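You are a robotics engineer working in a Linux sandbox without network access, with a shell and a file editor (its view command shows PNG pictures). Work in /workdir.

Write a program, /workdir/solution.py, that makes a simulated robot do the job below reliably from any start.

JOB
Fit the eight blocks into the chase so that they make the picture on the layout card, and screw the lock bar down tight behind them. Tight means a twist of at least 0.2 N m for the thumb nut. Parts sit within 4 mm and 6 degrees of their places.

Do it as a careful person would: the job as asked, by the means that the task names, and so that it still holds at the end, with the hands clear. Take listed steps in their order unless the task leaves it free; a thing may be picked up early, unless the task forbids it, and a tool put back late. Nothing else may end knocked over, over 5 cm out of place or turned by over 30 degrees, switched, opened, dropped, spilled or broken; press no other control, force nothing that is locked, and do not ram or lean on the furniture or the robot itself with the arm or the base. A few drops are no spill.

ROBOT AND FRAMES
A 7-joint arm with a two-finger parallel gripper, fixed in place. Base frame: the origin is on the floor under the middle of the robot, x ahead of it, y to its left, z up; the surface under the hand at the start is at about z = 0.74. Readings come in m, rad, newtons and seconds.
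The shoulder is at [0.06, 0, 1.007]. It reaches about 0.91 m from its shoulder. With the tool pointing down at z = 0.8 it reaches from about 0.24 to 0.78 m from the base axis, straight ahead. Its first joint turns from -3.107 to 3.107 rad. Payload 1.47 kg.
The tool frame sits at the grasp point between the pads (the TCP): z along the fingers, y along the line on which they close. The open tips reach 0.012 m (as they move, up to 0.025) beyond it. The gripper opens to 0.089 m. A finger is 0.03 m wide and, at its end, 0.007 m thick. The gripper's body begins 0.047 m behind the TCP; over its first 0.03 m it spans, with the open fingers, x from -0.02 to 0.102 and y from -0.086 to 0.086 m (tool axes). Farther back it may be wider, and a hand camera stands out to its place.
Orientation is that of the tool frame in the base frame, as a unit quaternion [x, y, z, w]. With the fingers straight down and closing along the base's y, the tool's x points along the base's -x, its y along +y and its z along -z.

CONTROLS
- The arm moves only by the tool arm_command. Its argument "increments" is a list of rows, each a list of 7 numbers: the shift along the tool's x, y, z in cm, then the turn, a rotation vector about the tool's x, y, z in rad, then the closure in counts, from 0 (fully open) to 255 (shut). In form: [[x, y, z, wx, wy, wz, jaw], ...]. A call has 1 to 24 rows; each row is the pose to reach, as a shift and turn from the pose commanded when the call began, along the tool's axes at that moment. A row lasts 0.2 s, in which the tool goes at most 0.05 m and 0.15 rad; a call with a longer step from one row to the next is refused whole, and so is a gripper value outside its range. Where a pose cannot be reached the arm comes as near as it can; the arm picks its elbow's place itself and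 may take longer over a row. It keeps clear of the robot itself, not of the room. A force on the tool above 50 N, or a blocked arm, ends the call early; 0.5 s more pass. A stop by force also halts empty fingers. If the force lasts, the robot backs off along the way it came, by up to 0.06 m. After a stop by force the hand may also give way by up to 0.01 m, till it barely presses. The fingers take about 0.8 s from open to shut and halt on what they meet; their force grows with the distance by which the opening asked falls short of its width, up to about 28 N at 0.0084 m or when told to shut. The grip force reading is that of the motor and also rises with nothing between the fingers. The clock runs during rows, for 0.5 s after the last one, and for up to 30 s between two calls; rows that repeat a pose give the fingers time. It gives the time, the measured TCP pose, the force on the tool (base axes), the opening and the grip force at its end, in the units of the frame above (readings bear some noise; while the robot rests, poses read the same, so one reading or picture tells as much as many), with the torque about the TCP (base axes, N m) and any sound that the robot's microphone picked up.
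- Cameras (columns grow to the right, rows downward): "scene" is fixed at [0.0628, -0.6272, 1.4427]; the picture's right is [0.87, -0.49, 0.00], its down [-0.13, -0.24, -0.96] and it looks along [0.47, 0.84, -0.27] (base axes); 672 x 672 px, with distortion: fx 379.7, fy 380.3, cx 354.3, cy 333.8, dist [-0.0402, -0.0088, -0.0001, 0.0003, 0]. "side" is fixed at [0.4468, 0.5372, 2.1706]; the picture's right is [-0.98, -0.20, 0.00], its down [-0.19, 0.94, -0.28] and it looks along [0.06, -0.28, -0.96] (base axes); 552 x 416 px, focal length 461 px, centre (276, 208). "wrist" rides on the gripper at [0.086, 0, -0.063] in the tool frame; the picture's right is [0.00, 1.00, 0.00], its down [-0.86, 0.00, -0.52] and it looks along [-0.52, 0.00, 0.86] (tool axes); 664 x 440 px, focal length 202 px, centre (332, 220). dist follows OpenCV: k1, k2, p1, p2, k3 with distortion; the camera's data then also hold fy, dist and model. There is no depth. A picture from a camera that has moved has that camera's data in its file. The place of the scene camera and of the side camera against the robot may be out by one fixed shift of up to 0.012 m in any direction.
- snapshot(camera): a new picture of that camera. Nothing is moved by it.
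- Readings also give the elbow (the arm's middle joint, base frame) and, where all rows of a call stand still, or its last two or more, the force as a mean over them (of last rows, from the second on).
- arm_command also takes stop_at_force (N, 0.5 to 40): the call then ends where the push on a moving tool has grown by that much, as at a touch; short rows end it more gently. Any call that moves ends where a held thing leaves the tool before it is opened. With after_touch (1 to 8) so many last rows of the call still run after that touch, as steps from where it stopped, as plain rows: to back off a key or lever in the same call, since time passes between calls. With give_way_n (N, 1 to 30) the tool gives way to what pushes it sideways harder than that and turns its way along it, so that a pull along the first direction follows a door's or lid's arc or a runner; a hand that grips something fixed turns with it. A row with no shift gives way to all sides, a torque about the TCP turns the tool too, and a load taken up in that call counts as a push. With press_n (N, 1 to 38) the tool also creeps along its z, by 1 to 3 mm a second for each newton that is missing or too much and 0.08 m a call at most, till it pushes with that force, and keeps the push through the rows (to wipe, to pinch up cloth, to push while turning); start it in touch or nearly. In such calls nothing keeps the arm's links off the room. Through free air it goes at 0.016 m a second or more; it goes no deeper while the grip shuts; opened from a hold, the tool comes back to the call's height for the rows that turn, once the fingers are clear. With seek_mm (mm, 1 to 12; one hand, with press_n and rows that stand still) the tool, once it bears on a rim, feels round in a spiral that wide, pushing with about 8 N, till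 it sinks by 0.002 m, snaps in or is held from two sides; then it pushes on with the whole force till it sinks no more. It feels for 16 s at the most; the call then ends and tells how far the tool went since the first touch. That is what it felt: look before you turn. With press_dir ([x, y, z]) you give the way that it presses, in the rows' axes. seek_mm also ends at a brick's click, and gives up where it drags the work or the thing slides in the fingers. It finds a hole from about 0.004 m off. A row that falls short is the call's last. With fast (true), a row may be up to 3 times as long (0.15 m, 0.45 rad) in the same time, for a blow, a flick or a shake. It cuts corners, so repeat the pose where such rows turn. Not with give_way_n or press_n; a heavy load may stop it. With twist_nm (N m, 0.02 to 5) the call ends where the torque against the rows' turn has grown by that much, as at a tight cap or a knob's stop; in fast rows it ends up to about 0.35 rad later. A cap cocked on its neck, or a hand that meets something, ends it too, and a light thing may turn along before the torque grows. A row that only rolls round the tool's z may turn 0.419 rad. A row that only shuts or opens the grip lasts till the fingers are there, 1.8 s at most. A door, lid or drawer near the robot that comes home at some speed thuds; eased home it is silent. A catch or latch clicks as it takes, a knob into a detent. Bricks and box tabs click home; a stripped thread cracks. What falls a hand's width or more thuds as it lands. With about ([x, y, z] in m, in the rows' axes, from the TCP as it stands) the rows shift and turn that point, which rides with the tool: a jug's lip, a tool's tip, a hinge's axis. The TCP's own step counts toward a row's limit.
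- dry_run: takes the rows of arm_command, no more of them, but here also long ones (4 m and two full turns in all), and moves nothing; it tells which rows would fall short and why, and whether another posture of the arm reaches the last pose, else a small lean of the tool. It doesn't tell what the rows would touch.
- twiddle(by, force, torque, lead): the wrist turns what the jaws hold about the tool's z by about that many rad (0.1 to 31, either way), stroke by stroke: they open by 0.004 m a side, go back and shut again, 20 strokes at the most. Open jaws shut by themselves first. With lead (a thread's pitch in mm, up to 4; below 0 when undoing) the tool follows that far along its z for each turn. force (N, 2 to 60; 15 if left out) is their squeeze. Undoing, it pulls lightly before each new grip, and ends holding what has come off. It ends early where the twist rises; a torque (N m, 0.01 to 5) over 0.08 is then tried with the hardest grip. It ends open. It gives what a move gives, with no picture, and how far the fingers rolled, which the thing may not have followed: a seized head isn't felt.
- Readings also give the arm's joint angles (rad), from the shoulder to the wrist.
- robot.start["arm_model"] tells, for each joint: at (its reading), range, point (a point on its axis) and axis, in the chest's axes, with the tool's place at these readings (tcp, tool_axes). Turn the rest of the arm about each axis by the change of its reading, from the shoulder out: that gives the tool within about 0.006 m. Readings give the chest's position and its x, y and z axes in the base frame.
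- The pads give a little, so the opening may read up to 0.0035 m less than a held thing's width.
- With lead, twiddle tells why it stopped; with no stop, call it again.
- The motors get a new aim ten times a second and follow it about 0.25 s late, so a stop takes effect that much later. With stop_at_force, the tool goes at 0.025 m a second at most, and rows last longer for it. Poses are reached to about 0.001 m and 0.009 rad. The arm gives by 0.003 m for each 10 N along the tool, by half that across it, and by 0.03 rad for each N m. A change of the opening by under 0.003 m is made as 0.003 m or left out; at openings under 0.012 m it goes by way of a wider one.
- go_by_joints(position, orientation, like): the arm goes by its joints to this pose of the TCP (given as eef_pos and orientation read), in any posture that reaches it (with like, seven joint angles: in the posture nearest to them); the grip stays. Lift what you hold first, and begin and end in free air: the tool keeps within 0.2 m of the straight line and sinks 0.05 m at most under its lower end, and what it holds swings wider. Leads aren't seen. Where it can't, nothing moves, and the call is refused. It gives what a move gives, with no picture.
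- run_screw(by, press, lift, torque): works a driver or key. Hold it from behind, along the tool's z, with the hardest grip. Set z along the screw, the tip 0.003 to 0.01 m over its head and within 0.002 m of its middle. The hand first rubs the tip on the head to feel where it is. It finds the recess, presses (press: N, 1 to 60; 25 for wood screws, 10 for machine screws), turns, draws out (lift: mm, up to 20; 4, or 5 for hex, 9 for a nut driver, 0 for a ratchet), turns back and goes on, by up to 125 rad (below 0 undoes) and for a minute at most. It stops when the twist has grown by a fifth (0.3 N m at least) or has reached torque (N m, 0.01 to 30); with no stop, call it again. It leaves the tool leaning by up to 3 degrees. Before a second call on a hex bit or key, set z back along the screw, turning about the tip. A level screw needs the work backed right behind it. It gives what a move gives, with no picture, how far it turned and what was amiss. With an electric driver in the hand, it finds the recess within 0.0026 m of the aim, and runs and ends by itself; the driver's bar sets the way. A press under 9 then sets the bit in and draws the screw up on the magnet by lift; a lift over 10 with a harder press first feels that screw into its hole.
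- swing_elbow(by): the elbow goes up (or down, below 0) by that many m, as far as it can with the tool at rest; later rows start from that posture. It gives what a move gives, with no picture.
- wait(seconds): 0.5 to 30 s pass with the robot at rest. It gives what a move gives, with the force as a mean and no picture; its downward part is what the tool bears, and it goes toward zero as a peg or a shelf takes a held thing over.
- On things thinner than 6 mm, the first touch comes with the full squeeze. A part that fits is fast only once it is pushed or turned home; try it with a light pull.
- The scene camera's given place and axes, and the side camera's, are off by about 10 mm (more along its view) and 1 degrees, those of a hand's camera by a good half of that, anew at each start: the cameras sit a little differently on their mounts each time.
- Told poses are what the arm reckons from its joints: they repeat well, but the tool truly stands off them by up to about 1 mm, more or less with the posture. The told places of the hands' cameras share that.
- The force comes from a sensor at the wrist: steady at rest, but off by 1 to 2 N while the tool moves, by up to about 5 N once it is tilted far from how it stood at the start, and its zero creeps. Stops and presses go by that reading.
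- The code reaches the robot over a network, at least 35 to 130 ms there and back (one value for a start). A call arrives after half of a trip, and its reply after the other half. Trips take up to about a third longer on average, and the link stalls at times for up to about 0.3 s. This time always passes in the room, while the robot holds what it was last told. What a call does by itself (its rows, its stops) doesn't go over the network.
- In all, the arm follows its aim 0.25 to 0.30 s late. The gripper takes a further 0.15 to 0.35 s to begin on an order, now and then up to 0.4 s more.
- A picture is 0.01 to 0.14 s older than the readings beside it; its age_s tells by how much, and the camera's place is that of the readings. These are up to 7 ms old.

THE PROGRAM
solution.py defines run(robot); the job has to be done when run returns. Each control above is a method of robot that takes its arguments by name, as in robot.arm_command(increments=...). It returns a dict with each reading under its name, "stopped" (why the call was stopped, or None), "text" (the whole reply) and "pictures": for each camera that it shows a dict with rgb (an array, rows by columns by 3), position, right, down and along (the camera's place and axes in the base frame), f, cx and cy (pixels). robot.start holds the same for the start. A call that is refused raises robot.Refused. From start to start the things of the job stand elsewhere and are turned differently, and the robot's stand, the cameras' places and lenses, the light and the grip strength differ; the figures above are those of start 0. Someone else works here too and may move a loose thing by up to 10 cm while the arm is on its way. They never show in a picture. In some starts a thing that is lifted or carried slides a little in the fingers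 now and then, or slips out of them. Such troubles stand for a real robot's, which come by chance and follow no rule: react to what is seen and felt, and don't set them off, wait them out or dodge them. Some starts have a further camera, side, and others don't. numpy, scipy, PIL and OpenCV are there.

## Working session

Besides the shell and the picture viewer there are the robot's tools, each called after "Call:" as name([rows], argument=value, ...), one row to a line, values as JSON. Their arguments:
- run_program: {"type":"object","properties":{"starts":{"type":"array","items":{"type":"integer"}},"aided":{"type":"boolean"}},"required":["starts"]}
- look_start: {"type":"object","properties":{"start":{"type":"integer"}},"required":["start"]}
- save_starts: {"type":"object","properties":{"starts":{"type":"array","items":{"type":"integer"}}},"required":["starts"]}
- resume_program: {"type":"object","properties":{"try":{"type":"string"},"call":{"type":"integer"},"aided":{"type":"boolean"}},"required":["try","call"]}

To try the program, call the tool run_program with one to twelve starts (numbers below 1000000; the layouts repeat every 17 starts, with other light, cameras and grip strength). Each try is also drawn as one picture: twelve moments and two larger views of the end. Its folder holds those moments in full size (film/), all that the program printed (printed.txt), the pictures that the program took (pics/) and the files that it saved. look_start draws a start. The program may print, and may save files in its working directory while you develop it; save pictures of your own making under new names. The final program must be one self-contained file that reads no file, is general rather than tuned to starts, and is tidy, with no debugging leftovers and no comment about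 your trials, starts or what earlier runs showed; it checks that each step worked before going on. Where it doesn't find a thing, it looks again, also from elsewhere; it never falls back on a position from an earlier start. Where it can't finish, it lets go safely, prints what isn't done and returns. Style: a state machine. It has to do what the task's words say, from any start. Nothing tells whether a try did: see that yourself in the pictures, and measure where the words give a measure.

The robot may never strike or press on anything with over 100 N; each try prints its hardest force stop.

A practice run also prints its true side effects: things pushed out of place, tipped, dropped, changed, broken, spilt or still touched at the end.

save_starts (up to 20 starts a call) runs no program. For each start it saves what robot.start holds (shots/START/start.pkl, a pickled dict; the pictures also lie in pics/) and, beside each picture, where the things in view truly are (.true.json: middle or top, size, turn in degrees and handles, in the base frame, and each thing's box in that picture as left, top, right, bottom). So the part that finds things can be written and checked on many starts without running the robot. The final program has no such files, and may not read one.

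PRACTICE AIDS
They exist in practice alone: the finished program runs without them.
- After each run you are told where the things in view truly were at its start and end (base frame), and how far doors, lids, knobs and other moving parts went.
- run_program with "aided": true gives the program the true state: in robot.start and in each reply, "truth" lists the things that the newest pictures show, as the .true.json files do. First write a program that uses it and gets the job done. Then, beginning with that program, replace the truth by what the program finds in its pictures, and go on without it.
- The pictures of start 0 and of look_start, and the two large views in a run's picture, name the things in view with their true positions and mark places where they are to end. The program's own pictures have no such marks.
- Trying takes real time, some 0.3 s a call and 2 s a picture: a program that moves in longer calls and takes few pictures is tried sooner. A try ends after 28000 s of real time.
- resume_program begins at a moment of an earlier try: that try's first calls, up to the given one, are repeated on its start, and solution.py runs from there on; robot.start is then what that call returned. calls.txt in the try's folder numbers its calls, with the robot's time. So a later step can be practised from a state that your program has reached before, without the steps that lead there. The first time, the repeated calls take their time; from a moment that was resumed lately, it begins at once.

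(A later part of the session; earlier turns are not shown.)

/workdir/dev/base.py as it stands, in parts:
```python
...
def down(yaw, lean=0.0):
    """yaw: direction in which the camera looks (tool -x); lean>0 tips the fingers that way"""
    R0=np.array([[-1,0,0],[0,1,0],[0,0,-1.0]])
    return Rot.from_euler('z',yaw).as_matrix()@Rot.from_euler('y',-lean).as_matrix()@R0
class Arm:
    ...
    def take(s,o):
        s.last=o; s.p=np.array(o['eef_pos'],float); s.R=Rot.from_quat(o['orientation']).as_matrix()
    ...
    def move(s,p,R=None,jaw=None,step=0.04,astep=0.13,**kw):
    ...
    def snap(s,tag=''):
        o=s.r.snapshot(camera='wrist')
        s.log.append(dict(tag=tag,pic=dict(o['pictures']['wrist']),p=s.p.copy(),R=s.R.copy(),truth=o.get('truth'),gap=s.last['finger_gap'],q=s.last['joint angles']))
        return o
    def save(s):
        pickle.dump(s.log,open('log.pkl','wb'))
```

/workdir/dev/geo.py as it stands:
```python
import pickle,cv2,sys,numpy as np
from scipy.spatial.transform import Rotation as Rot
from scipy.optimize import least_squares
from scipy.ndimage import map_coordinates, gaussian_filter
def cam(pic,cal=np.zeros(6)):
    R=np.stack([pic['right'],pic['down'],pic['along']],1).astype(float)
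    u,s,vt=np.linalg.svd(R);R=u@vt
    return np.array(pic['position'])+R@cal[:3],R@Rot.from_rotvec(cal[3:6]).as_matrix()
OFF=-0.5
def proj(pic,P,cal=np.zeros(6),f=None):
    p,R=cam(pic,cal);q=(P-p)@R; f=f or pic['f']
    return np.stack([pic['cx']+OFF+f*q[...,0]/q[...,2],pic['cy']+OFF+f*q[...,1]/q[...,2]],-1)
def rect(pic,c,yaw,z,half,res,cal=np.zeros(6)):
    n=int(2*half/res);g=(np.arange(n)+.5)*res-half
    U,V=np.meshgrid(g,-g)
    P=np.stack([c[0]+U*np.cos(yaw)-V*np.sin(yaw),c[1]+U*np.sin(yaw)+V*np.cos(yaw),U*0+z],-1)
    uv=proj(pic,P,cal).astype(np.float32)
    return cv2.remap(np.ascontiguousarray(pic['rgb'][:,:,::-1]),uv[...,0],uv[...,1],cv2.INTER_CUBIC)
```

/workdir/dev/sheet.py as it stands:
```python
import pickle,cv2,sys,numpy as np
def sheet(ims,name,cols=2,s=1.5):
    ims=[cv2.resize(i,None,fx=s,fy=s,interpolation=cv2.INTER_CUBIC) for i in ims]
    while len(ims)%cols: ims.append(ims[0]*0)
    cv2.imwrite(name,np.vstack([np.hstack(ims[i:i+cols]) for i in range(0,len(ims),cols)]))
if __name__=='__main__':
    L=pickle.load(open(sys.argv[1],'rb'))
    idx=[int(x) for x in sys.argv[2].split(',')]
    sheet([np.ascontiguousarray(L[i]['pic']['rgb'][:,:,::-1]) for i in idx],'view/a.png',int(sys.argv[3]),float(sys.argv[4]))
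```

View /workdir/view/a.png

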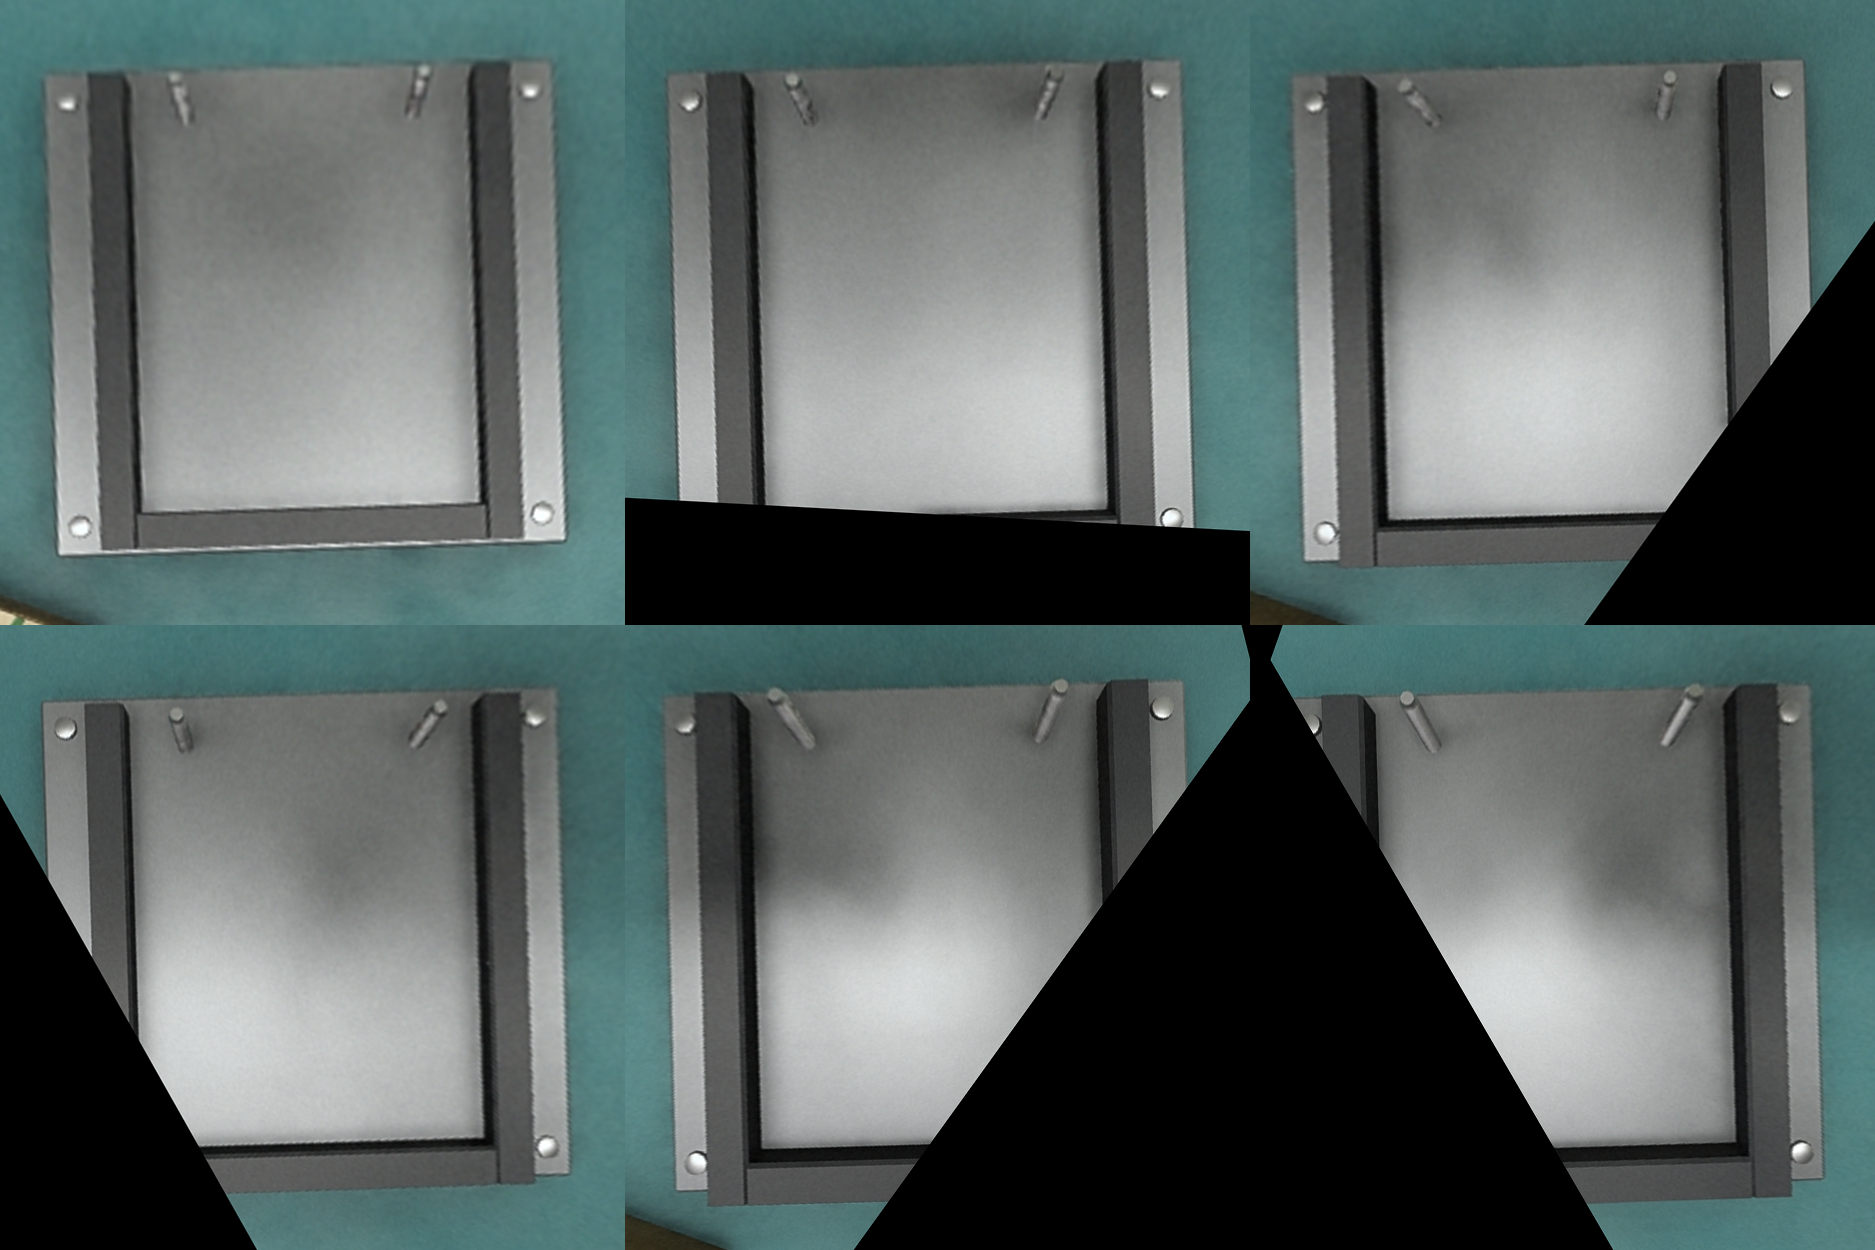

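```bash
cd /workdir; cat > dev/fitchase.py <<'E'
import sys;sys.path.insert(0,'dev')
from geo import *
names='x y yaw z0 t pw pv0 pv1 ow h iw wv0 wv1 iv f c0 c1 c2 c3 c4 c5'.split()
def W(P,g):
    c,s=np.cos(g['yaw']),np.sin(g['yaw'])
    return np.stack([g['x']+c*P[...,0]-s*P[...,1],g['y']+s*P[...,0]+c*P[...,1],g['z0']+P[...,2]],-1)
def edges(g,cl):
    E=[]
    t,h=0,g['h']
    for s in (-1,1):
        # plate sides
        if s*cl[0]<g['pw']: E.append(('teal',[s*g['pw'],g['pv0']+.005,t],[s*g['pw'],g['pv1']-.005,t],[s,0,0]))
        else: E.append(('teal',[s*g['pw'],g['pv0']+.005,-g['t']],[s*g['pw'],g['pv1']-.005,-g['t']],[s,0,0]))
        z=h if s*cl[0]<g['ow'] else t
        E.append(('lum',[s*g['ow'],0.015,z],[s*g['ow'],g['wv1']-.02,z],[s,0,0]))
        if s*cl[0]<g['iw']-0.002: E.append(('lum',[s*g['iw'],0.008,t],[s*g['iw'],g['wv1']-.005,t],[-s,0,0]))
    if cl[1]>0.002: E.append(('lum',[-.06,g['iv'],t],[.06,g['iv'],t],[0,1,0]))
    E.append(('teal',[-.035,g['pv1'],t],[.035,g['pv1'],t],[0,1,0]))
    for s in (-1,1):
        z=t if cl[1]>g['pv0'] else -g['t']
        E.append(('teal',[s*.09,g['pv0'],z],[s*.098,g['pv0'],z],[0,-1,0]))
    if cl[1]>0.06: E.append(('teal',[-.06,g['wv0'],h],[.06,g['wv0'],h],[0,-1,0]))
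    return E
def chans(pic):
    a=pic['rgb'].astype(float)
    return {'lum':a.mean(2),'teal':(a[...,1]+a[...,2])/2-a[...,0]}
def fingermask(pic):
    m=np.zeros(pic['rgb'].shape[:2],np.uint8)
    for s in(-1,1):
        cv2.fillPoly(m,[np.int32([[332+s*80,255],[332+s*125,255],[332+s*332,440],[332+s*70,440]])],1)
    m[385:]=1
    return m>0
def measure(L,g,rad):
    cal=np.array([g['c%d'%i] for i in range(6)]);obs=[]
    for l in L:
        pic=l['pic'];ch=chans(pic);fm=fingermask(pic)
        p,R=cam(pic,cal);c,s=np.cos(g['yaw']),np.sin(g['yaw']);d=p-[g['x'],g['y'],0]
        cl=[c*d[0]+s*d[1],-s*d[0]+c*d[1]]
        o=[]
        for k,(kind,A,B,n) in enumerate(edges(g,cl)):
            A,B,n=map(np.array,(A,B,n));N=max(3,int(np.linalg.norm(A-B)/0.003))
            f=np.linspace(0,1,N);P=A+(B-A)*f[:,None]
            uv=proj(pic,W(P,g),cal,g['f']);tn=proj(pic,W(P+(B-A)*.01,g),cal,g['f'])-uv
            nn=np.stack([-tn[:,1],tn[:,0]],1);nn/=np.linalg.norm(nn,axis=1)[:,None]
            nn*=np.sign(((proj(pic,W(P+n*.001,g),cal,g['f'])-uv)*nn).sum(1))[:,None]
            ok=(uv[:,0]>8)&(uv[:,0]<655)&(uv[:,1]>8)&(uv[:,1]<430)&((W(P,g)-p)@R[:,2]>0.02)
            ok[ok]&=~fm[uv[ok,1].astype(int),uv[ok,0].astype(int)]
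            if not ok.any(): continue
            f,uv,nn=f[ok],uv[ok],nn[ok]
            ts=np.arange(-rad-1,rad+1.01,.25)
            tt=np.stack([-nn[:,1],nn[:,0]],1)
            pr=0
            for a in(-1.5,0,1.5):
                S=uv[:,None]+a*tt[:,None]+ts[None,:,None]*nn[:,None]
                pr=pr+map_coordinates(ch[kind],[S[...,1],S[...,0]],order=1,mode='nearest')/3
            gr=gaussian_filter(pr,(0,2.5),order=(0,1),mode='nearest')
            i=np.argmax(gr[:,4:-4],1)+4;r=np.arange(len(i))
            a,b,c2=gr[r,i-1],gr[r,i],gr[r,i+1]
            dt=ts[i]+.25*np.clip(.5*(a-c2)/(a-2*b+c2-1e-9),-1,1)
            ok=b>1
            o.append((k,f[ok],(uv+dt[:,None]*nn)[ok],nn[ok]))
        obs.append((pic,cl,o))
    return obs
def resid(g,obs,per=None,split=False):
    cal=np.array([g['c%d'%i] for i in range(6)]);out=[]
    for j,(pic,cl,o) in enumerate(obs):
        E=edges(g,cl) ; rr=[]
        for k,f,uv,nn in o:
            _,A,B,_=E[k];A,B=np.array(A),np.array(B)
            P=W(A+(B-A)*f[:,None],g)
            if per is not None: P=P+per[j]
            rr.append(((proj(pic,P,cal,g['f'])-uv)*nn).sum(1))
        out.append(rr)
    if split: return out
    return np.concatenate([np.concatenate(r) for r in out])
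def fit(L,g,free,rads=(8,5,3,2,2),perview=0):
    per=np.zeros((len(L),3))
    for rad in rads:
        obs=measure(L,g,rad)
        def F(x):
            h=dict(g);h.update(zip(free,x))
            if perview: return np.r_[resid(h,obs,x[len(free):].reshape(-1,3)),x[len(free):]/perview]
            return resid(h,obs)
        x0=[g[k] for k in free]+(list(per.ravel()) if perview else [])
        r=least_squares(F,x0,loss='soft_l1',f_scale=.3,x_scale='jac')
        g.update(zip(free,r.x))
        if perview: per=r.x[len(free):].reshape(-1,3)
        print(rad,len(r.fun),np.median(np.abs(r.fun)),np.std(r.fun))
    sd=np.sqrt(np.diag(np.linalg.pinv(r.jac.T@r.jac)))*.3
    print('; '.join(f'{k} {g[k]*(1000 if k!="f" else 1):.2f}±{s*(1000 if k!="f" else 1):.2f}' for k,s in zip(free,sd)))
    if perview: print(np.round(per*1000,2))
    for rr in resid(g,obs,per,True): print(np.round([np.median(r) for r in rr if len(r)],2))
    return g
if __name__=='__main__':
    L=pickle.load(open('runs/004_start1/log.pkl','rb'))[:10]
    g=dict(x=0.435-0.08,y=0.055-0.004,yaw=np.radians(-90+4.6),z0=0.744,t=.004,pw=.100,pv0=-.016,pv1=.176,ow=.081,h=.01,iw=.0675,wv0=-.014,wv1=.168,iv=0,f=202.2,c0=0,c1=0,c2=0,c3=0,c4=0,c5=0)
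    g=fit(L,g,'x y yaw z0 c0 c1 c2 c3 c4 c5'.split(),(8,6))
    g=fit(L,g,'x y yaw z0 t pw pv0 pv1 ow h iw wv0 c0 c1 c2 c3 c4 c5'.split(),(5,3,2,2))
    g=fit(L,g,'x y yaw z0 t pw pv0 pv1 ow h iw wv0 c0 c1 c2 c3 c4 c5'.split(),(2,),perview=0.0005)
    g=fit(L,dict(g),'x y yaw z0 t pw pv0 pv1 ow h iw wv0 c0 c1 c2 c3 c4 c5 f'.split(),(2,),perview=0.0005)
    pickle.dump(g,open('dev/g1.pkl','wb'))
E
python3 dev/fitchase.py
```

```text
8 2988 0.6704845476960537 1.1513195392149966
6 3029 0.736611989413814 0.9661664042132148
x 354.87±0.02; y 52.03±0.04; yaw -1494.03±0.44; z0 778.07±3.81; c0 1.27±0.06; c1 12.81±1.96; c2 -24.79±3.26; c3 -6.26±0.29; c4 -4.80±0.35; c5 3.40±0.39
[-0.23  0.82 -1.05 -0.38  0.63 -0.77 -0.08  0.98  1.27]
[-0.72  0.67 -0.96 -0.6   0.87 -1.06 -0.7   0.17]
[-1.27  0.25 -0.92 -1.51  0.1  -0.7   0.31]
[-1.14  0.29 -0.95 -1.89 -0.42 -0.13 -1.46 -0.66  0.74]
[-0.01  1.16 -1.19 -2.2   0.1  -0.98  0.16  0.72  0.18  0.27]
[-0.3   0.94 -1.32 -4.22 -1.12 -0.73  1.19  0.62 -0.22 -1.01]
[-1.04 -0.4   0.26 -2.17  0.89 -2.28 -0.09 -0.18 -0.04]
[-2.59 -0.25 -0.46  0.02  1.19 -1.34 -0.23  0.48  0.41  0.59]
[-0.03 -0.24  1.01 -1.53  1.26  0.8  -0.37 -1.13]
[-3.07  0.17 -1.5  -0.79 -0.11 -0.2  -0.24 -0.03 -0.1 ]Traceback (most recent call last):
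  File "/workdir/dev/fitchase.py", line 98, in <module>
    g=fit(L,g,'x y yaw z0 t pw pv0 pv1 ow h iw wv0 c0 c1 c2 c3 c4 c5'.split(),(5,3,2,2))
  File "/workdir/dev/fitchase.py", line 85, in fit
    r=least_squares(F,x0,loss='soft_l1',f_scale=.3,x_scale='jac')
    return func(*args, **kwargs)
    result = trf(vector_fun.fun, vector_fun.jac, x0, f0, J0, lb, ub, ftol, xtol,
                 gtol, max_nfev, x_scale, loss_function, tr_solver,
                 tr_options.copy(), verbose, callback=callback_wrapped)
    return trf_no_bounds(
        fun, jac, x0, f0, J0, ftol, xtol, gtol, max_nfev, x_scale,
        loss_function, tr_solver, tr_options, verbose, callback=callback)
    f_new = fun(x_new)
    self._update_fun()
    ~~~~~~~~~~~~~~~~^^
    self.f = self.fun_wrapped(xp_copy(self.x))
             ~~~~~~~~~~~~~~~~^^^^^^^^^^^^^^^^^
    return np.atleast_1d(self.fun(x))
                         ~~~~~~~~^^^
    return self.f(x, *self.args, **self.kwargs)
           ~~~~~~^^^^^^^^^^^^^^^^^^^^^^^^^^^^^^
  File "/workdir/dev/fitchase.py", line 83, in F
    return resid(h,obs)
  File "/workdir/dev/fitchase.py", line 69, in resid
    _,A,B,_=E[k];A,B=np.array(A),np.array(B)
            ~^^^
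IndexError: list index out of range
```

```bash
cd /workdir; cat > dev/e2.py <<'E'
def run(robot):
    a=Arm(robot)
    c=np.array([0.355,0.052]); th=-1.494
    U=np.array([np.cos(th),np.sin(th)]);V=np.array([-np.sin(th),np.cos(th)]); yv=th+np.pi/2
    def P(u,v,z): return np.r_[c+U*u+V*v,z]
    a.move(P(0,.08,0.95),down(0))
    def view(u,v,h,yaw,lean):
        R=down(yaw,lean); camp=P(u,v,0.744+h)
        a.move(camp-R@[0.086,0,-0.063],R); a.snap('chase')
    view(0,.06,.25,-0.05,0)
    view(0,.06,.22,-0.05,-0.45)
    view(0,-.04,.2,-0.05,0.3)
    view(-.03,.07,.20,yv-np.pi/2,0)
    view(-.0,.07,.20,yv-np.pi/2,-0.45)
    view(-.1,.07,.16,yv-np.pi/2,0.3)
    view(-.03,.07,.12,yv-np.pi/2,0)
    view(0,.09,.25,yv-np.pi,0)
    view(0,.09,.15,yv-np.pi,0)
    view(0,.09,.2,yv-np.pi,-0.4)
    view(.03,.07,.20,yv-1.5*np.pi,0)
    view(.0,.07,.20,yv-1.5*np.pi,-0.45)
    view(.1,.07,.16,yv-1.5*np.pi,0.3)
    view(.03,.07,.12,yv-1.5*np.pi,0)
    R=down(yv-1.5*np.pi)
    a.move(P(0,.07,0.80),R)
    for jaw in [0,30,60,100,130,160,175,190,210,230,255]:
        a.jaw=jaw; o=robot.arm_command(increments=[[0,0,0,0,0,0,jaw]]); a.take(o); print('jaw',jaw,o['finger_gap'],o['gripper_force'],o['clock']); a.snap('jaw')
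    def touch(u,v,z,jaw):
        a.move(P(u,v,z),R,jaw=jaw); a.take(robot.arm_command(increments=[[0,0,0,0,0,0,jaw]]))
        o=a.move(P(u,v,z-0.035),R,step=0.002,stop_at_force=3); print('TOUCH',u,v,jaw,o['eef_pos'],o['force'],o['stopped'])
        o=robot.wait(seconds=0.5);a.take(o); print(o['eef_pos'],o['force'])
        a.snap('touch')
        a.move(P(u,v,0.81),R)
    for jaw in [255,175,100,0]: touch(0,.07,.78,jaw)
    touch(0,-.06,.78,255)
    touch(0,-.007,.785,255)
    touch(0.045,.152,.80,255)
    # fine steps
    a.move(P(0,.07,0.80),R)
    for d in [0.02]*8+[-0.02]*8+[0.05]*4+[-0.1]*3:
        o=robot.arm_command(increments=[[d,0,0,0,0,0,255]]); print(d,o['eef_pos'],o['orientation'],o['joint angles'])
    a.save()
E
cat dev/base.py dev/e2.py > solution.py
```

```text
(no output)
```

Call:
run_program(starts=[1], aided=true)

```text
start 1: the program ran to its end; ended at 109 s after 118 calls; force stops 0; side effects: none; picture: runs/005_start1/film.png
truly, at the start (base frame, m): hook block middle [0.398, -0.296, 0.752], turned 63.0 degrees; large square block middle [0.311, 0.391, 0.752], turned 50.0 degrees; zigzag block middle [0.509, -0.122, 0.752], turned -30.0 degrees; branch block middle [0.29, 0.179, 0.752], turned -107.0 degrees; long block middle [0.431, 0.35, 0.752], turned -164.0 degrees; corner block middle [0.425, 0.246, 0.752], turned 12.0 degrees; short block middle [0.407, -0.167, 0.752], turned 172.0 degrees; small square block middle [0.592, -0.233, 0.752], turned 138.0 degrees; lock bar middle [0.53, -0.41, 0.757], turned 139.0 degrees; thumb nut middle [0.354, 0.487, 0.751], turned 145.0 degrees; thumb nut middle [0.532, 0.48, 0.751], turned 77.0 degrees; layout card middle [0.75, 0.082, 0.873], turned -106.0 degrees
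truly, at the end (base frame, m): hook block middle [0.398, -0.296, 0.752], turned 63.0 degrees; large square block middle [0.311, 0.391, 0.752], turned 50.0 degrees; zigzag block middle [0.509, -0.122, 0.752], turned -30.0 degrees; branch block middle [0.29, 0.179, 0.752], turned -107.0 degrees; long block middle [0.431, 0.35, 0.752], turned -164.0 degrees; corner block middle [0.425, 0.246, 0.752], turned 12.0 degrees; short block middle [0.407, -0.167, 0.752], turned 172.0 degrees; small square block middle [0.592, -0.233, 0.752], turned 138.0 degrees; lock bar middle [0.53, -0.41, 0.757], turned 139.0 degrees; thumb nut middle [0.354, 0.487, 0.751], turned 145.0 degrees; thumb nut middle [0.532, 0.48, 0.751], turned 77.0 degrees; layout card middle [0.75, 0.082, 0.873], turned -106.0 degrees
0.0575, 0.8] [0.731, -0.682, 0.002, 0.001] [-0.698, -0.01, 0.857, 2.608, 0.007, 0.539, 1.653]
0.02 [0.4253, 0.0575, 0.8] [0.731, -0.682, 0.002, 0.001] [-0.698, -0.01, 0.857, 2.608, 0.007, 0.539, 1.653]
0.02 [0.4253, 0.0575, 0.8] [0.731, -0.682, 0.002, 0.001] [-0.698, -0.01, 0.857, 2.608, 0.007, 0.539, 1.653]
0.02 [0.4254, 0.056, 0.7998] [0.731, -0.682, 0.002, 0.001] [-0.7, -0.01, 0.855, 2.608, 0.007, 0.539, 1.649]
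0.02 [0.4254, 0.0562, 0.7998] [0.731, -0.682, 0.002, 0.001] [-0.7, -0.01, 0.855, 2.608, 0.007, 0.539, 1.649]
0.02 [0.4254, 0.0562, 0.7998] [0.731, -0.682, 0.002, 0.001] [-0.7, -0.01, 0.855, 2.608, 0.007, 0.539, 1.649]
0.02 [0.4254, 0.0562, 0.7998] [0.731, -0.682, 0.002, 0.001] [-0.7, -0.01, 0.855, 2.608, 0.007, 0.539, 1.649]
0.02 [0.4254, 0.0562, 0.7998] [0.731, -0.682, 0.002, 0.001] [-0.7, -0.01, 0.855, 2.608, 0.007, 0.539, 1.649]
-0.02 [0.4254, 0.0562, 0.7998] [0.731, -0.682, 0.002, 0.001] [-0.7, -0.01, 0.855, 2.608, 0.007, 0.539, 1.649]
-0.02 [0.4254, 0.0562, 0.7998] [0.731, -0.682, 0.002, 0.001] [-0.7, -0.01, 0.855, 2.608, 0.007, 0.539, 1.649]
-0.02 [0.4254, 0.0562, 0.7998] [0.731, -0.682, 0.002, 0.001] [-0.7, -0.01, 0.855, 2.608, 0.007, 0.539, 1.649]
-0.02 [0.4254, 0.0562, 0.7998] [0.731, -0.682, 0.002, 0.001] [-0.7, -0.01, 0.855, 2.608, 0.007, 0.539, 1.649]
-0.02 [0.4254, 0.0562, 0.7998] [0.731, -0.682, 0.002, 0.001] [-0.7, -0.01, 0.855, 2.608, 0.007, 0.539, 1.649]
-0.02 [0.4252, 0.057, 0.8] [0.731, -0.682, 0.002, 0.001] [-0.698, -0.01, 0.855, 2.608, 0.007, 0.538, 1.653]
-0.02 [0.4252, 0.057, 0.7999] [0.731, -0.682, 0.002, 0.001] [-0.698, -0.01, 0.855, 2.608, 0.007, 0.538, 1.653]
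-0.02 [0.4252, 0.057, 0.7999] [0.731, -0.682, 0.002, 0.001] [-0.698, -0.01, 0.855, 2.608, 0.007, 0.538, 1.653]
0.05 [0.4252, 0.057, 0.7999] [0.731, -0.682, 0.002, 0.001] [-0.698, -0.01, 0.855, 2.608, 0.007, 0.538, 1.653]
0.05 [0.426, 0.0564, 0.7998] [0.731, -0.682, 0.002, 0.001] [-0.698, -0.007, 0.855, 2.606, 0.002, 0.539, 1.655]
0.05 [0.4255, 0.0557, 0.7998] [0.731, -0.682, 0.002, 0.0] [-0.7, -0.01, 0.853, 2.608, 0.007, 0.538, 1.649]
0.05 [0.4255, 0.0558, 0.7997] [0.731, -0.682, 0.002, 0.001] [-0.7, -0.01, 0.853, 2.608, 0.007, 0.538, 1.649]
-0.1 [0.4255, 0.0558, 0.7997] [0.731, -0.682, 0.002, 0.001] [-0.7, -0.01, 0.853, 2.608, 0.007, 0.538, 1.649]
-0.1 [0.4254, 0.0571, 0.8] [0.732, -0.681, 0.002, 0.001] [-0.696, -0.01, 0.855, 2.608, 0.007, 0.538, 1.653]
-0.1 [0.4253, 0.0588, 0.7997] [0.732, -0.681, 0.002, 0.001] [-0.695, -0.009, 0.857, 2.608, 0.005, 0.538, 1.658]
```

```bash
cd /workdir; cat runs/005_start1/printed.txt | cut -c1-200 | head -80; python3 dev/sheet.py runs/005_start1/log.pkl 14,17,20,24,25,26 2 1.4
```

```text
move [0.4348 0.0581 0.95  ] err mm [-0.06 -0.84 -0.4 ] deg [-0.11  0.    0.  ] None F [-0.1, 0.0, 0.7] gap 0.0888 t 1.7 q [0.339, -0.29, -0.176, 2.386, -0.056, 1.04, -2.943] []
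move [0.5007 0.0523 0.931 ] err mm [0.28 0.69 0.  ] deg [ 0.01  0.23 -0.12] None F [-0.4, -0.1, 0.5] gap 0.0888 t 2.9 q [0.33, -0.044, -0.208, 2.196, -0.009, 0.99, -2.969] []
move [0.4648 0.0541 0.8699] err mm [0.4  0.2  0.34] deg [-0.21 -0.24  0.14] None F [0.0, 0.0, 0.3] gap 0.0888 t 4.4 q [0.29, 0.271, -0.208, 1.969, 0.115, 1.353, -3.063] []
move [0.4158 0.0439 0.9092] err mm [-0.87  0.31 -0.13] deg [-0.08 -0.07  0.05] None F [0.0, -0.2, 0.2] gap 0.0888 t 6.5 q [0.258, -0.51, -0.126, 2.787, -0.213, 0.574, -2.789] []
move [0.4291 0.0015 0.881 ] err mm [ 1.11 -0.64  0.1 ] deg [ 0.17 -0.32 -0.22] None F [-0.1, -0.1, 0.4] gap 0.0888 t 9.6 q [0.012, -0.206, -0.007, 2.527, -0.009, 0.824, -1.641] []
move [0.4286 0.0075 0.8499] err mm [-0.13  0.02  0.14] deg [ 0.05 -0.03  0.09] None F [0.3, 0.2, 0.4] gap 0.0888 t 11.1 q [0.021, -0.049, -0.215, 2.482, 0.543, 0.913, -2.22] []
move [0.4249 0.0566 0.8692] err mm [0.45 0.4  0.47] deg [-0.31  0.08  0.1 ] None F [-0.2, 0.0, 0.7] gap 0.0888 t 13.1 q [0.089, -0.143, 0.208, 2.503, -0.349, 0.869, -1.115] []
move [0.4291 0.0015 0.801 ] err mm [-1.09 -0.44 -0.4 ] deg [ 0.01 -0.16 -0.06] None F [0.0, -0.4, 0.4] gap 0.0888 t 14.4 q [0.002, -0.012, 0.003, 2.609, -0.007, 0.546, -1.639] []
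move [0.359  0.0523 0.931 ] err mm [0.31 0.09 0.3 ] deg [ 0.23 -0.11  0.16] None F [0.1, -0.4, 0.5] gap 0.0888 t 17.8 q [-0.129, -0.562, 0.278, 2.641, 0.175, 1.054, -0.054] []
move [0.359  0.0523 0.831 ] err mm [-0.09 -0.21  0.1 ] deg [ 0.01 -0.34  0.16] None F [-0.3, -0.1, 0.6] gap 0.0888 t 19.1 q [-0.133, -0.335, 0.332, 2.8, 0.173, 0.672, -0.03] []
move [0.3902 0.0547 0.8525] err mm [ 0.58 -0.11 -0.48] deg [ 0.18  0.07 -0.13] None F [-0.1, 0.0, 0.6] gap 0.0888 t 20.7 q [-0.016, -0.475, 0.297, 3.014, 0.302, 0.195, -0.086] []
move [0.4205 0.1132 0.881 ] err mm [-0.2   0.49  0.9 ] deg [0.31 0.34 0.1 ] None F [-0.4, -0.4, 0.4] gap 0.0888 t 24.0 q [-0.635, -0.311, 0.93, 2.498, 0.323, 0.857, 1.553] []
move [0.421  0.1073 0.8499] err mm [-0.05 -0.76  0.34] deg [ 0.12 -0.08  0.19] None F [0.3, -0.1, 0.6] gap 0.0888 t 25.6 q [-1.112, -0.276, 1.588, 2.423, -0.18, 0.892, 2.075] []
move [0.4247 0.0581 0.8692] err mm [ 0.77  0.56 -0.63] deg [-0.19 -0.07 -0.24] None F [-0.2, 0.1, 0.5] gap 0.0888 t 27.7 q [-0.635, -0.197, 0.644, 2.522, 0.552, 0.887, 1.11] []
move [0.4205 0.1132 0.801 ] err mm [-0.8   0.59 -0.8 ] deg [-0.41  0.07 -0.06] None F [-0.4, 0.5, 0.5] gap 0.0888 t 29.1 q [-0.618, 0.028, 0.92, 2.574, -0.042, 0.557, 1.829] []
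move [0.4248 0.0574 0.8   ] err mm [-0.49 -1.27  0.6 ] deg [0.49 0.02 0.27] None F [0.0, -0.2, 0.6] gap 0.0888 t 30.3 q [-0.679, -0.023, 0.836, 2.616, 0.031, 0.531, 1.63] []
jaw 0 0.0888 0.1 31.1
jaw 30 0.078 0.1 32.5
jaw 60 0.0679 0.1 33.9
jaw 100 0.054 0.0 35.3
jaw 130 0.0439 0.2 36.6
jaw 160 0.0329 0.1 38.0
jaw 175 0.0281 0.1 39.1
jaw 190 0.0228 0.0 40.5
jaw 210 0.0161 0.1 41.8
jaw 230 0.0079 0.0 43.1
jaw 255 0.0 22.0 44.5
move [0.4248 0.0574 0.78  ] err mm [ 0.41 -0.07 -0.3 ] deg [-0.33  0.15 -0.22] None F [0.0, -0.2, 0.6] gap 0.0 t 45.4 q [-0.677, 0.087, 0.813, 2.608, -0.14, 0.483, 1.751] []
move [0.4248 0.0574 0.745 ] err mm [ 0.61 -0.27 29.6 ] deg [-0.25  0.07 -0.22] stopped in row 5: the force on the tool changed by as much as was asked; the commanded pose now lies on the row's line, a
TOUCH 0 0.07 255 [0.4254, 0.0571, 0.7746] [0.2, -0.3, 0.9] stopped in row 5: the force on the tool changed by as much as was asked; the commanded pose now lies on the row's line, as far along as the t
[0.4253, 0.0572, 0.7746] [0.2, -0.1, 0.6]
move [0.4248 0.0574 0.81  ] err mm [-0.99  0.23 -0.5 ] deg [ 0.09 -0.24  0.27] None F [0.2, -0.3, 0.1] gap 0.0 t 49.9 q [-0.682, -0.059, 0.846, 2.608, 0.091, 0.572, 1.587] []
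move [0.4248 0.0574 0.78  ] err mm [0.91 0.03 0.  ] deg [-0.33  0.15 -0.22] None F [-0.1, 0.0, 0.8] gap 0.0281 t 51.4 q [-0.691, 0.089, 0.827, 2.606, -0.143, 0.483, 1.752] []
move [0.4248 0.0574 0.745 ] err mm [ 1.41  0.33 29.9 ] deg [-0.17  0.16 -0.22] stopped in row 5: the force on the tool changed by as much as was asked; the commanded pose now lies on the row's line, a
TOUCH 0 0.07 175 [0.4262, 0.0577, 0.7749] [-0.3, -0.1, 1.0] stopped in row 5: the force on the tool changed by as much as was asked; the commanded pose now lies on the row's line, as far along as the 
[0.4246, 0.0574, 0.7751] [-0.1, -0.3, 0.4]
move [0.4248 0.0574 0.81  ] err mm [-0.09 -0.17 -0.3 ] deg [ 0.32  0.01 -0.06] None F [0.0, -0.1, 0.5] gap 0.0281 t 55.9 q [-0.696, -0.063, 0.864, 2.609, 0.087, 0.569, 1.583] []
move [0.4248 0.0574 0.78  ] err mm [0.61 0.73 0.  ] deg [ 0.01 -0.16  0.19] None F [-0.1, -0.1, 0.4] gap 0.054 t 57.3 q [-0.703, 0.087, 0.841, 2.611, -0.14, 0.478, 1.758] []
move [0.4248 0.0574 0.745 ] err mm [ 0.21  0.43 27.1 ] deg [0.   0.   0.19] stopped in row 6: the force on the tool changed by as much as was asked; the commanded pose now lies on the row's line, as f
TOUCH 0 0.07 100 [0.425, 0.0578, 0.7721] [-0.4, 0.2, 1.4] stopped in row 6: the force on the tool changed by as much as was asked; the commanded pose now lies on the row's line, as far along as the to
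[0.425, 0.0576, 0.7721] [-0.1, 0.2, 0.6]
move [0.4248 0.0574 0.81  ] err mm [-0.09 -0.07 -0.1 ] deg [ 0.01 -0.16  0.19] None F [-0.1, -0.3, 0.5] gap 0.054 t 62.0 q [-0.716, -0.058, 0.88, 2.602, 0.086, 0.579, 1.588] []
move [0.4248 0.0574 0.78  ] err mm [0.81 0.03 0.  ] deg [-0.41  0.23 -0.22] None F [-0.1, -0.1, 0.3] gap 0.0888 t 63.5 q [-0.723, 0.094, 0.859, 2.604, -0.162, 0.489, 1.766] []
move [0.4248 0.0574 0.745 ] err mm [-0.09 -0.17 17.1 ] deg [ 0.    0.   -0.22] stopped in row 11: the force on the tool changed by as much as was asked; the commanded pose now lies on the row's line, 
TOUCH 0 0.07 0 [0.4247, 0.0572, 0.7621] [-0.4, 0.0, 1.3] stopped in row 11: the force on the tool changed by as much as was asked; the commanded pose now lies on the row's line, as far along as the to
[0.4247, 0.0572, 0.7621] [-0.3, 0.0, 1.2]
move [0.4248 0.0574 0.81  ] err mm [-0.09 -0.47 -0.2 ] deg [0.32 0.17 0.27] None F [0.2, -0.2, 0.3] gap 0.0888 t 69.5 q [-0.733, -0.063, 0.899, 2.608, 0.084, 0.571, 1.593] []
move [0.2952 0.0474 0.78  ] err mm [-0.08  0.1   0.4 ] deg [-0.17  0.16  0.1 ] None F [0.2, 0.3, 0.3] gap 0.0 t 70.9 q [-0.363, -0.452, 0.752, 3.021, 0.607, 0.548, 1.297] []
move [0.2952 0.0474 0.745 ] err mm [ 0.42  0.4  19.4 ] deg [-0.25  0.07  0.1 ] stopped in row 10: the force on the tool changed by as much as was asked; the commanded pose now lies on the row's line, 
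TOUCH 0 -0.06 255 [0.2956, 0.0478, 0.7644] [-0.1, 0.0, 0.5] stopped in row 10: the force on the tool changed by as much as was asked; the commanded pose now lies on the row's line, as far along as the
[0.2953, 0.0478, 0.7644] [-0.1, 0.1, 0.8]
move [0.2952 0.0474 0.81  ] err mm [-0.68  0.2  -0.2 ] deg [ 0.01 -0.32 -0.38] None F [-0.2, 0.1, 0.2] gap 0.0 t 76.6 q [-0.326, -0.62, 0.681, 3.009, 0.588, 0.73, 1.281] []
move [0.348  0.0515 0.785 ] err mm [ 1.18 -0.26 -0.2 ] deg [-0.01  0.16  0.27] None F [-0.1, 0.2, 0.3] gap 0.0 t 77.7 q [-0.562, -0.258, 0.829, 2.857, 0.403, 0.496, 1.391] []
move [0.348  0.0515 0.75  ] err mm [ 0.88 -0.76 34.5 ] deg [0.08 0.08 0.27] stopped in row 3: the force on the tool changed by as much as was asked; the commanded pose now lies on the row's line, as f
TOUCH 0 -0.007 255 [0.3489, 0.0507, 0.7845] [-0.1, -0.2, 0.6] stopped in row 3: the force on the tool changed by as much as was asked; the commanded pose now lies on the row's line, as far along as th
[0.3488, 0.0506, 0.7845] [-0.3, 0.0, 0.4]
move [0.348  0.0515 0.81  ] err mm [-0.62  0.74  0.3 ] deg [ 0.16  0.01 -0.22] None F [-0.2, 0.0, 0.5] gap 0.0 t 81.7 q [-0.497, -0.386, 0.764, 2.847, 0.459, 0.628, 1.342] []
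move [0.51   0.0188 0.8   ] err mm [ 0.6  -0.79 -1.  ] deg [-0.24 -0.09 -0.06] None F [-0.2, 0.3, 0.2] gap 0.0 t 83.5 q [-0.693, 0.298, 0.728, 2.297, -0.325, 0.651, 1.766] []
move [0.51   0.0188 0.765 ] err mm [ 0.1  -0.79 33.2 ] deg [-0.24 -0.09 -0.06] stopped in row 2: the force on the tool changed by as much as was asked; the commanded pose now lies on the row's line, a
TOUCH 0.045 0.152 255 [0.5101, 0.018, 0.7982] [-0.4, 0.0, 0.7] stopped in row 2: the force on the tool changed by as much as was asked; the commanded pose now lies on the row's line, as far along as t
[0.5101, 0.018, 0.7982] [-0.4, 0.1, 0.5]
move [0.51   0.0188 0.81  ] err mm [-0.2   0.51 -0.2 ] deg [-0.24 -0.09 -0.22] None F [-0.3, 0.1, 0.4] gap 0.0 t 87.4 q [-0.703, 0.264, 0.745, 2.299, -0.286, 0.672, 1.742] []
move [0.4248 0.0574 0.8   ] err mm [0.61 0.03 0.1 ] deg [0.16 0.17 0.43] None F [-0.5, -0.6, -0.1] gap 0.0 t 88.9 q [-0.698, -0.01, 0.857, 2.608, 0.007, 0.538, 1.653] []
0.02 [0.4253, 0.0575, 0.8] [0.731, -0.682, 0.002, 0.001] [-0.698, -0.01, 0.857, 2.608, 0.007, 0.539, 1.653]
0.02 [0.4253, 0.0575, 0.8] [0.731, -0.682, 0.002, 0.001] [-0.698, -0.01, 0.857, 2.608, 0.007, 0.539, 1.653]
0.02 [0.4253, 0.0575, 0.8] [0.731, -0.682, 0.002, 0.001] [-0.698, -0.01, 0.857, 2.608, 0.007, 0.539, 1.653]
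0.02 [0.4254, 0.056, 0.7998] [0.731, -0.682, 0.002, 0.001] [-0.7, -0.01, 0.855, 2.608, 0.007, 0.539, 1.649]
0.02 [0.4254, 0.0562, 0.7998] [0.731, -0.682, 0.002, 0.001] [-0.7, -0.01, 0.855, 2.608, 0.007, 0.539, 1.649]
0.02 [0.4254, 0.0562, 0.7998] [0.731, -0.682, 0.002, 0.001] [-0.7, -0.01, 0.855, 2.608, 0.007, 0.539, 1.649]
0.02 [0.4254, 0.0562, 0.7998] [0.731, -0.682, 0.002, 0.001] [-0.7, -0.01, 0.855, 2.608, 0.007, 0.539, 1.649]
0.02 [0.4254, 0.0562, 0.7998] [0.731, -0.682, 0.002, 0.001] [-0.7, -0.01, 0.855, 2.608, 0.007, 0.539, 1.649]
-0.02 [0.4254, 0.0562, 0.7998] [0.731, -0.682, 0.002, 0.001] [-0.7, -0.01, 0.855, 2.608, 0.007, 0.539, 1.649]
-0.02 [0.4254, 0.0562, 0.7998] [0.731, -0.682, 0.002, 0.001] [-0.7, -0.01, 0.855, 2.608, 0.007, 0.539, 1.649]
-0.02 [0.4254, 0.0562, 0.7998] [0.731, -0.682, 0.002, 0.001] [-0.7, -0.01, 0.855, 2.608, 0.007, 0.539, 1.649]
-0.02 [0.4254, 0.0562, 0.7998] [0.731, -0.682, 0.002, 0.001] [-0.7, -0.01, 0.855, 2.608, 0.007, 0.539, 1.649]
-0.02 [0.4254, 0.0562, 0.7998] [0.731, -0.682, 0.002, 0.001] [-0.7, -0.01, 0.855, 2.608, 0.007, 0.539, 1.649]
-0.02 [0.4252, 0.057, 0.8] [0.731, -0.682, 0.002, 0.001] [-0.698, -0.01, 0.855, 2.608, 0.007, 0.538, 1.653]
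-0.02 [0.4252, 0.057, 0.7999] [0.731, -0.682, 0.002, 0.001] [-0.698, -0.01, 0.855, 2.608, 0.007, 0.538, 1.653]
-0.02 [0.4252, 0.057, 0.7999] [0.731, -0.682, 0.002, 0.001] [-0.698, -0.01, 0.855, 2.608, 0.007, 0.538, 1.653]
0.05 [0.4252, 0.057, 0.7999] [0.731, -0.682, 0.002, 0.001] [-0.698, -0.01, 0.855, 2.608, 0.007, 0.538, 1.653]
```

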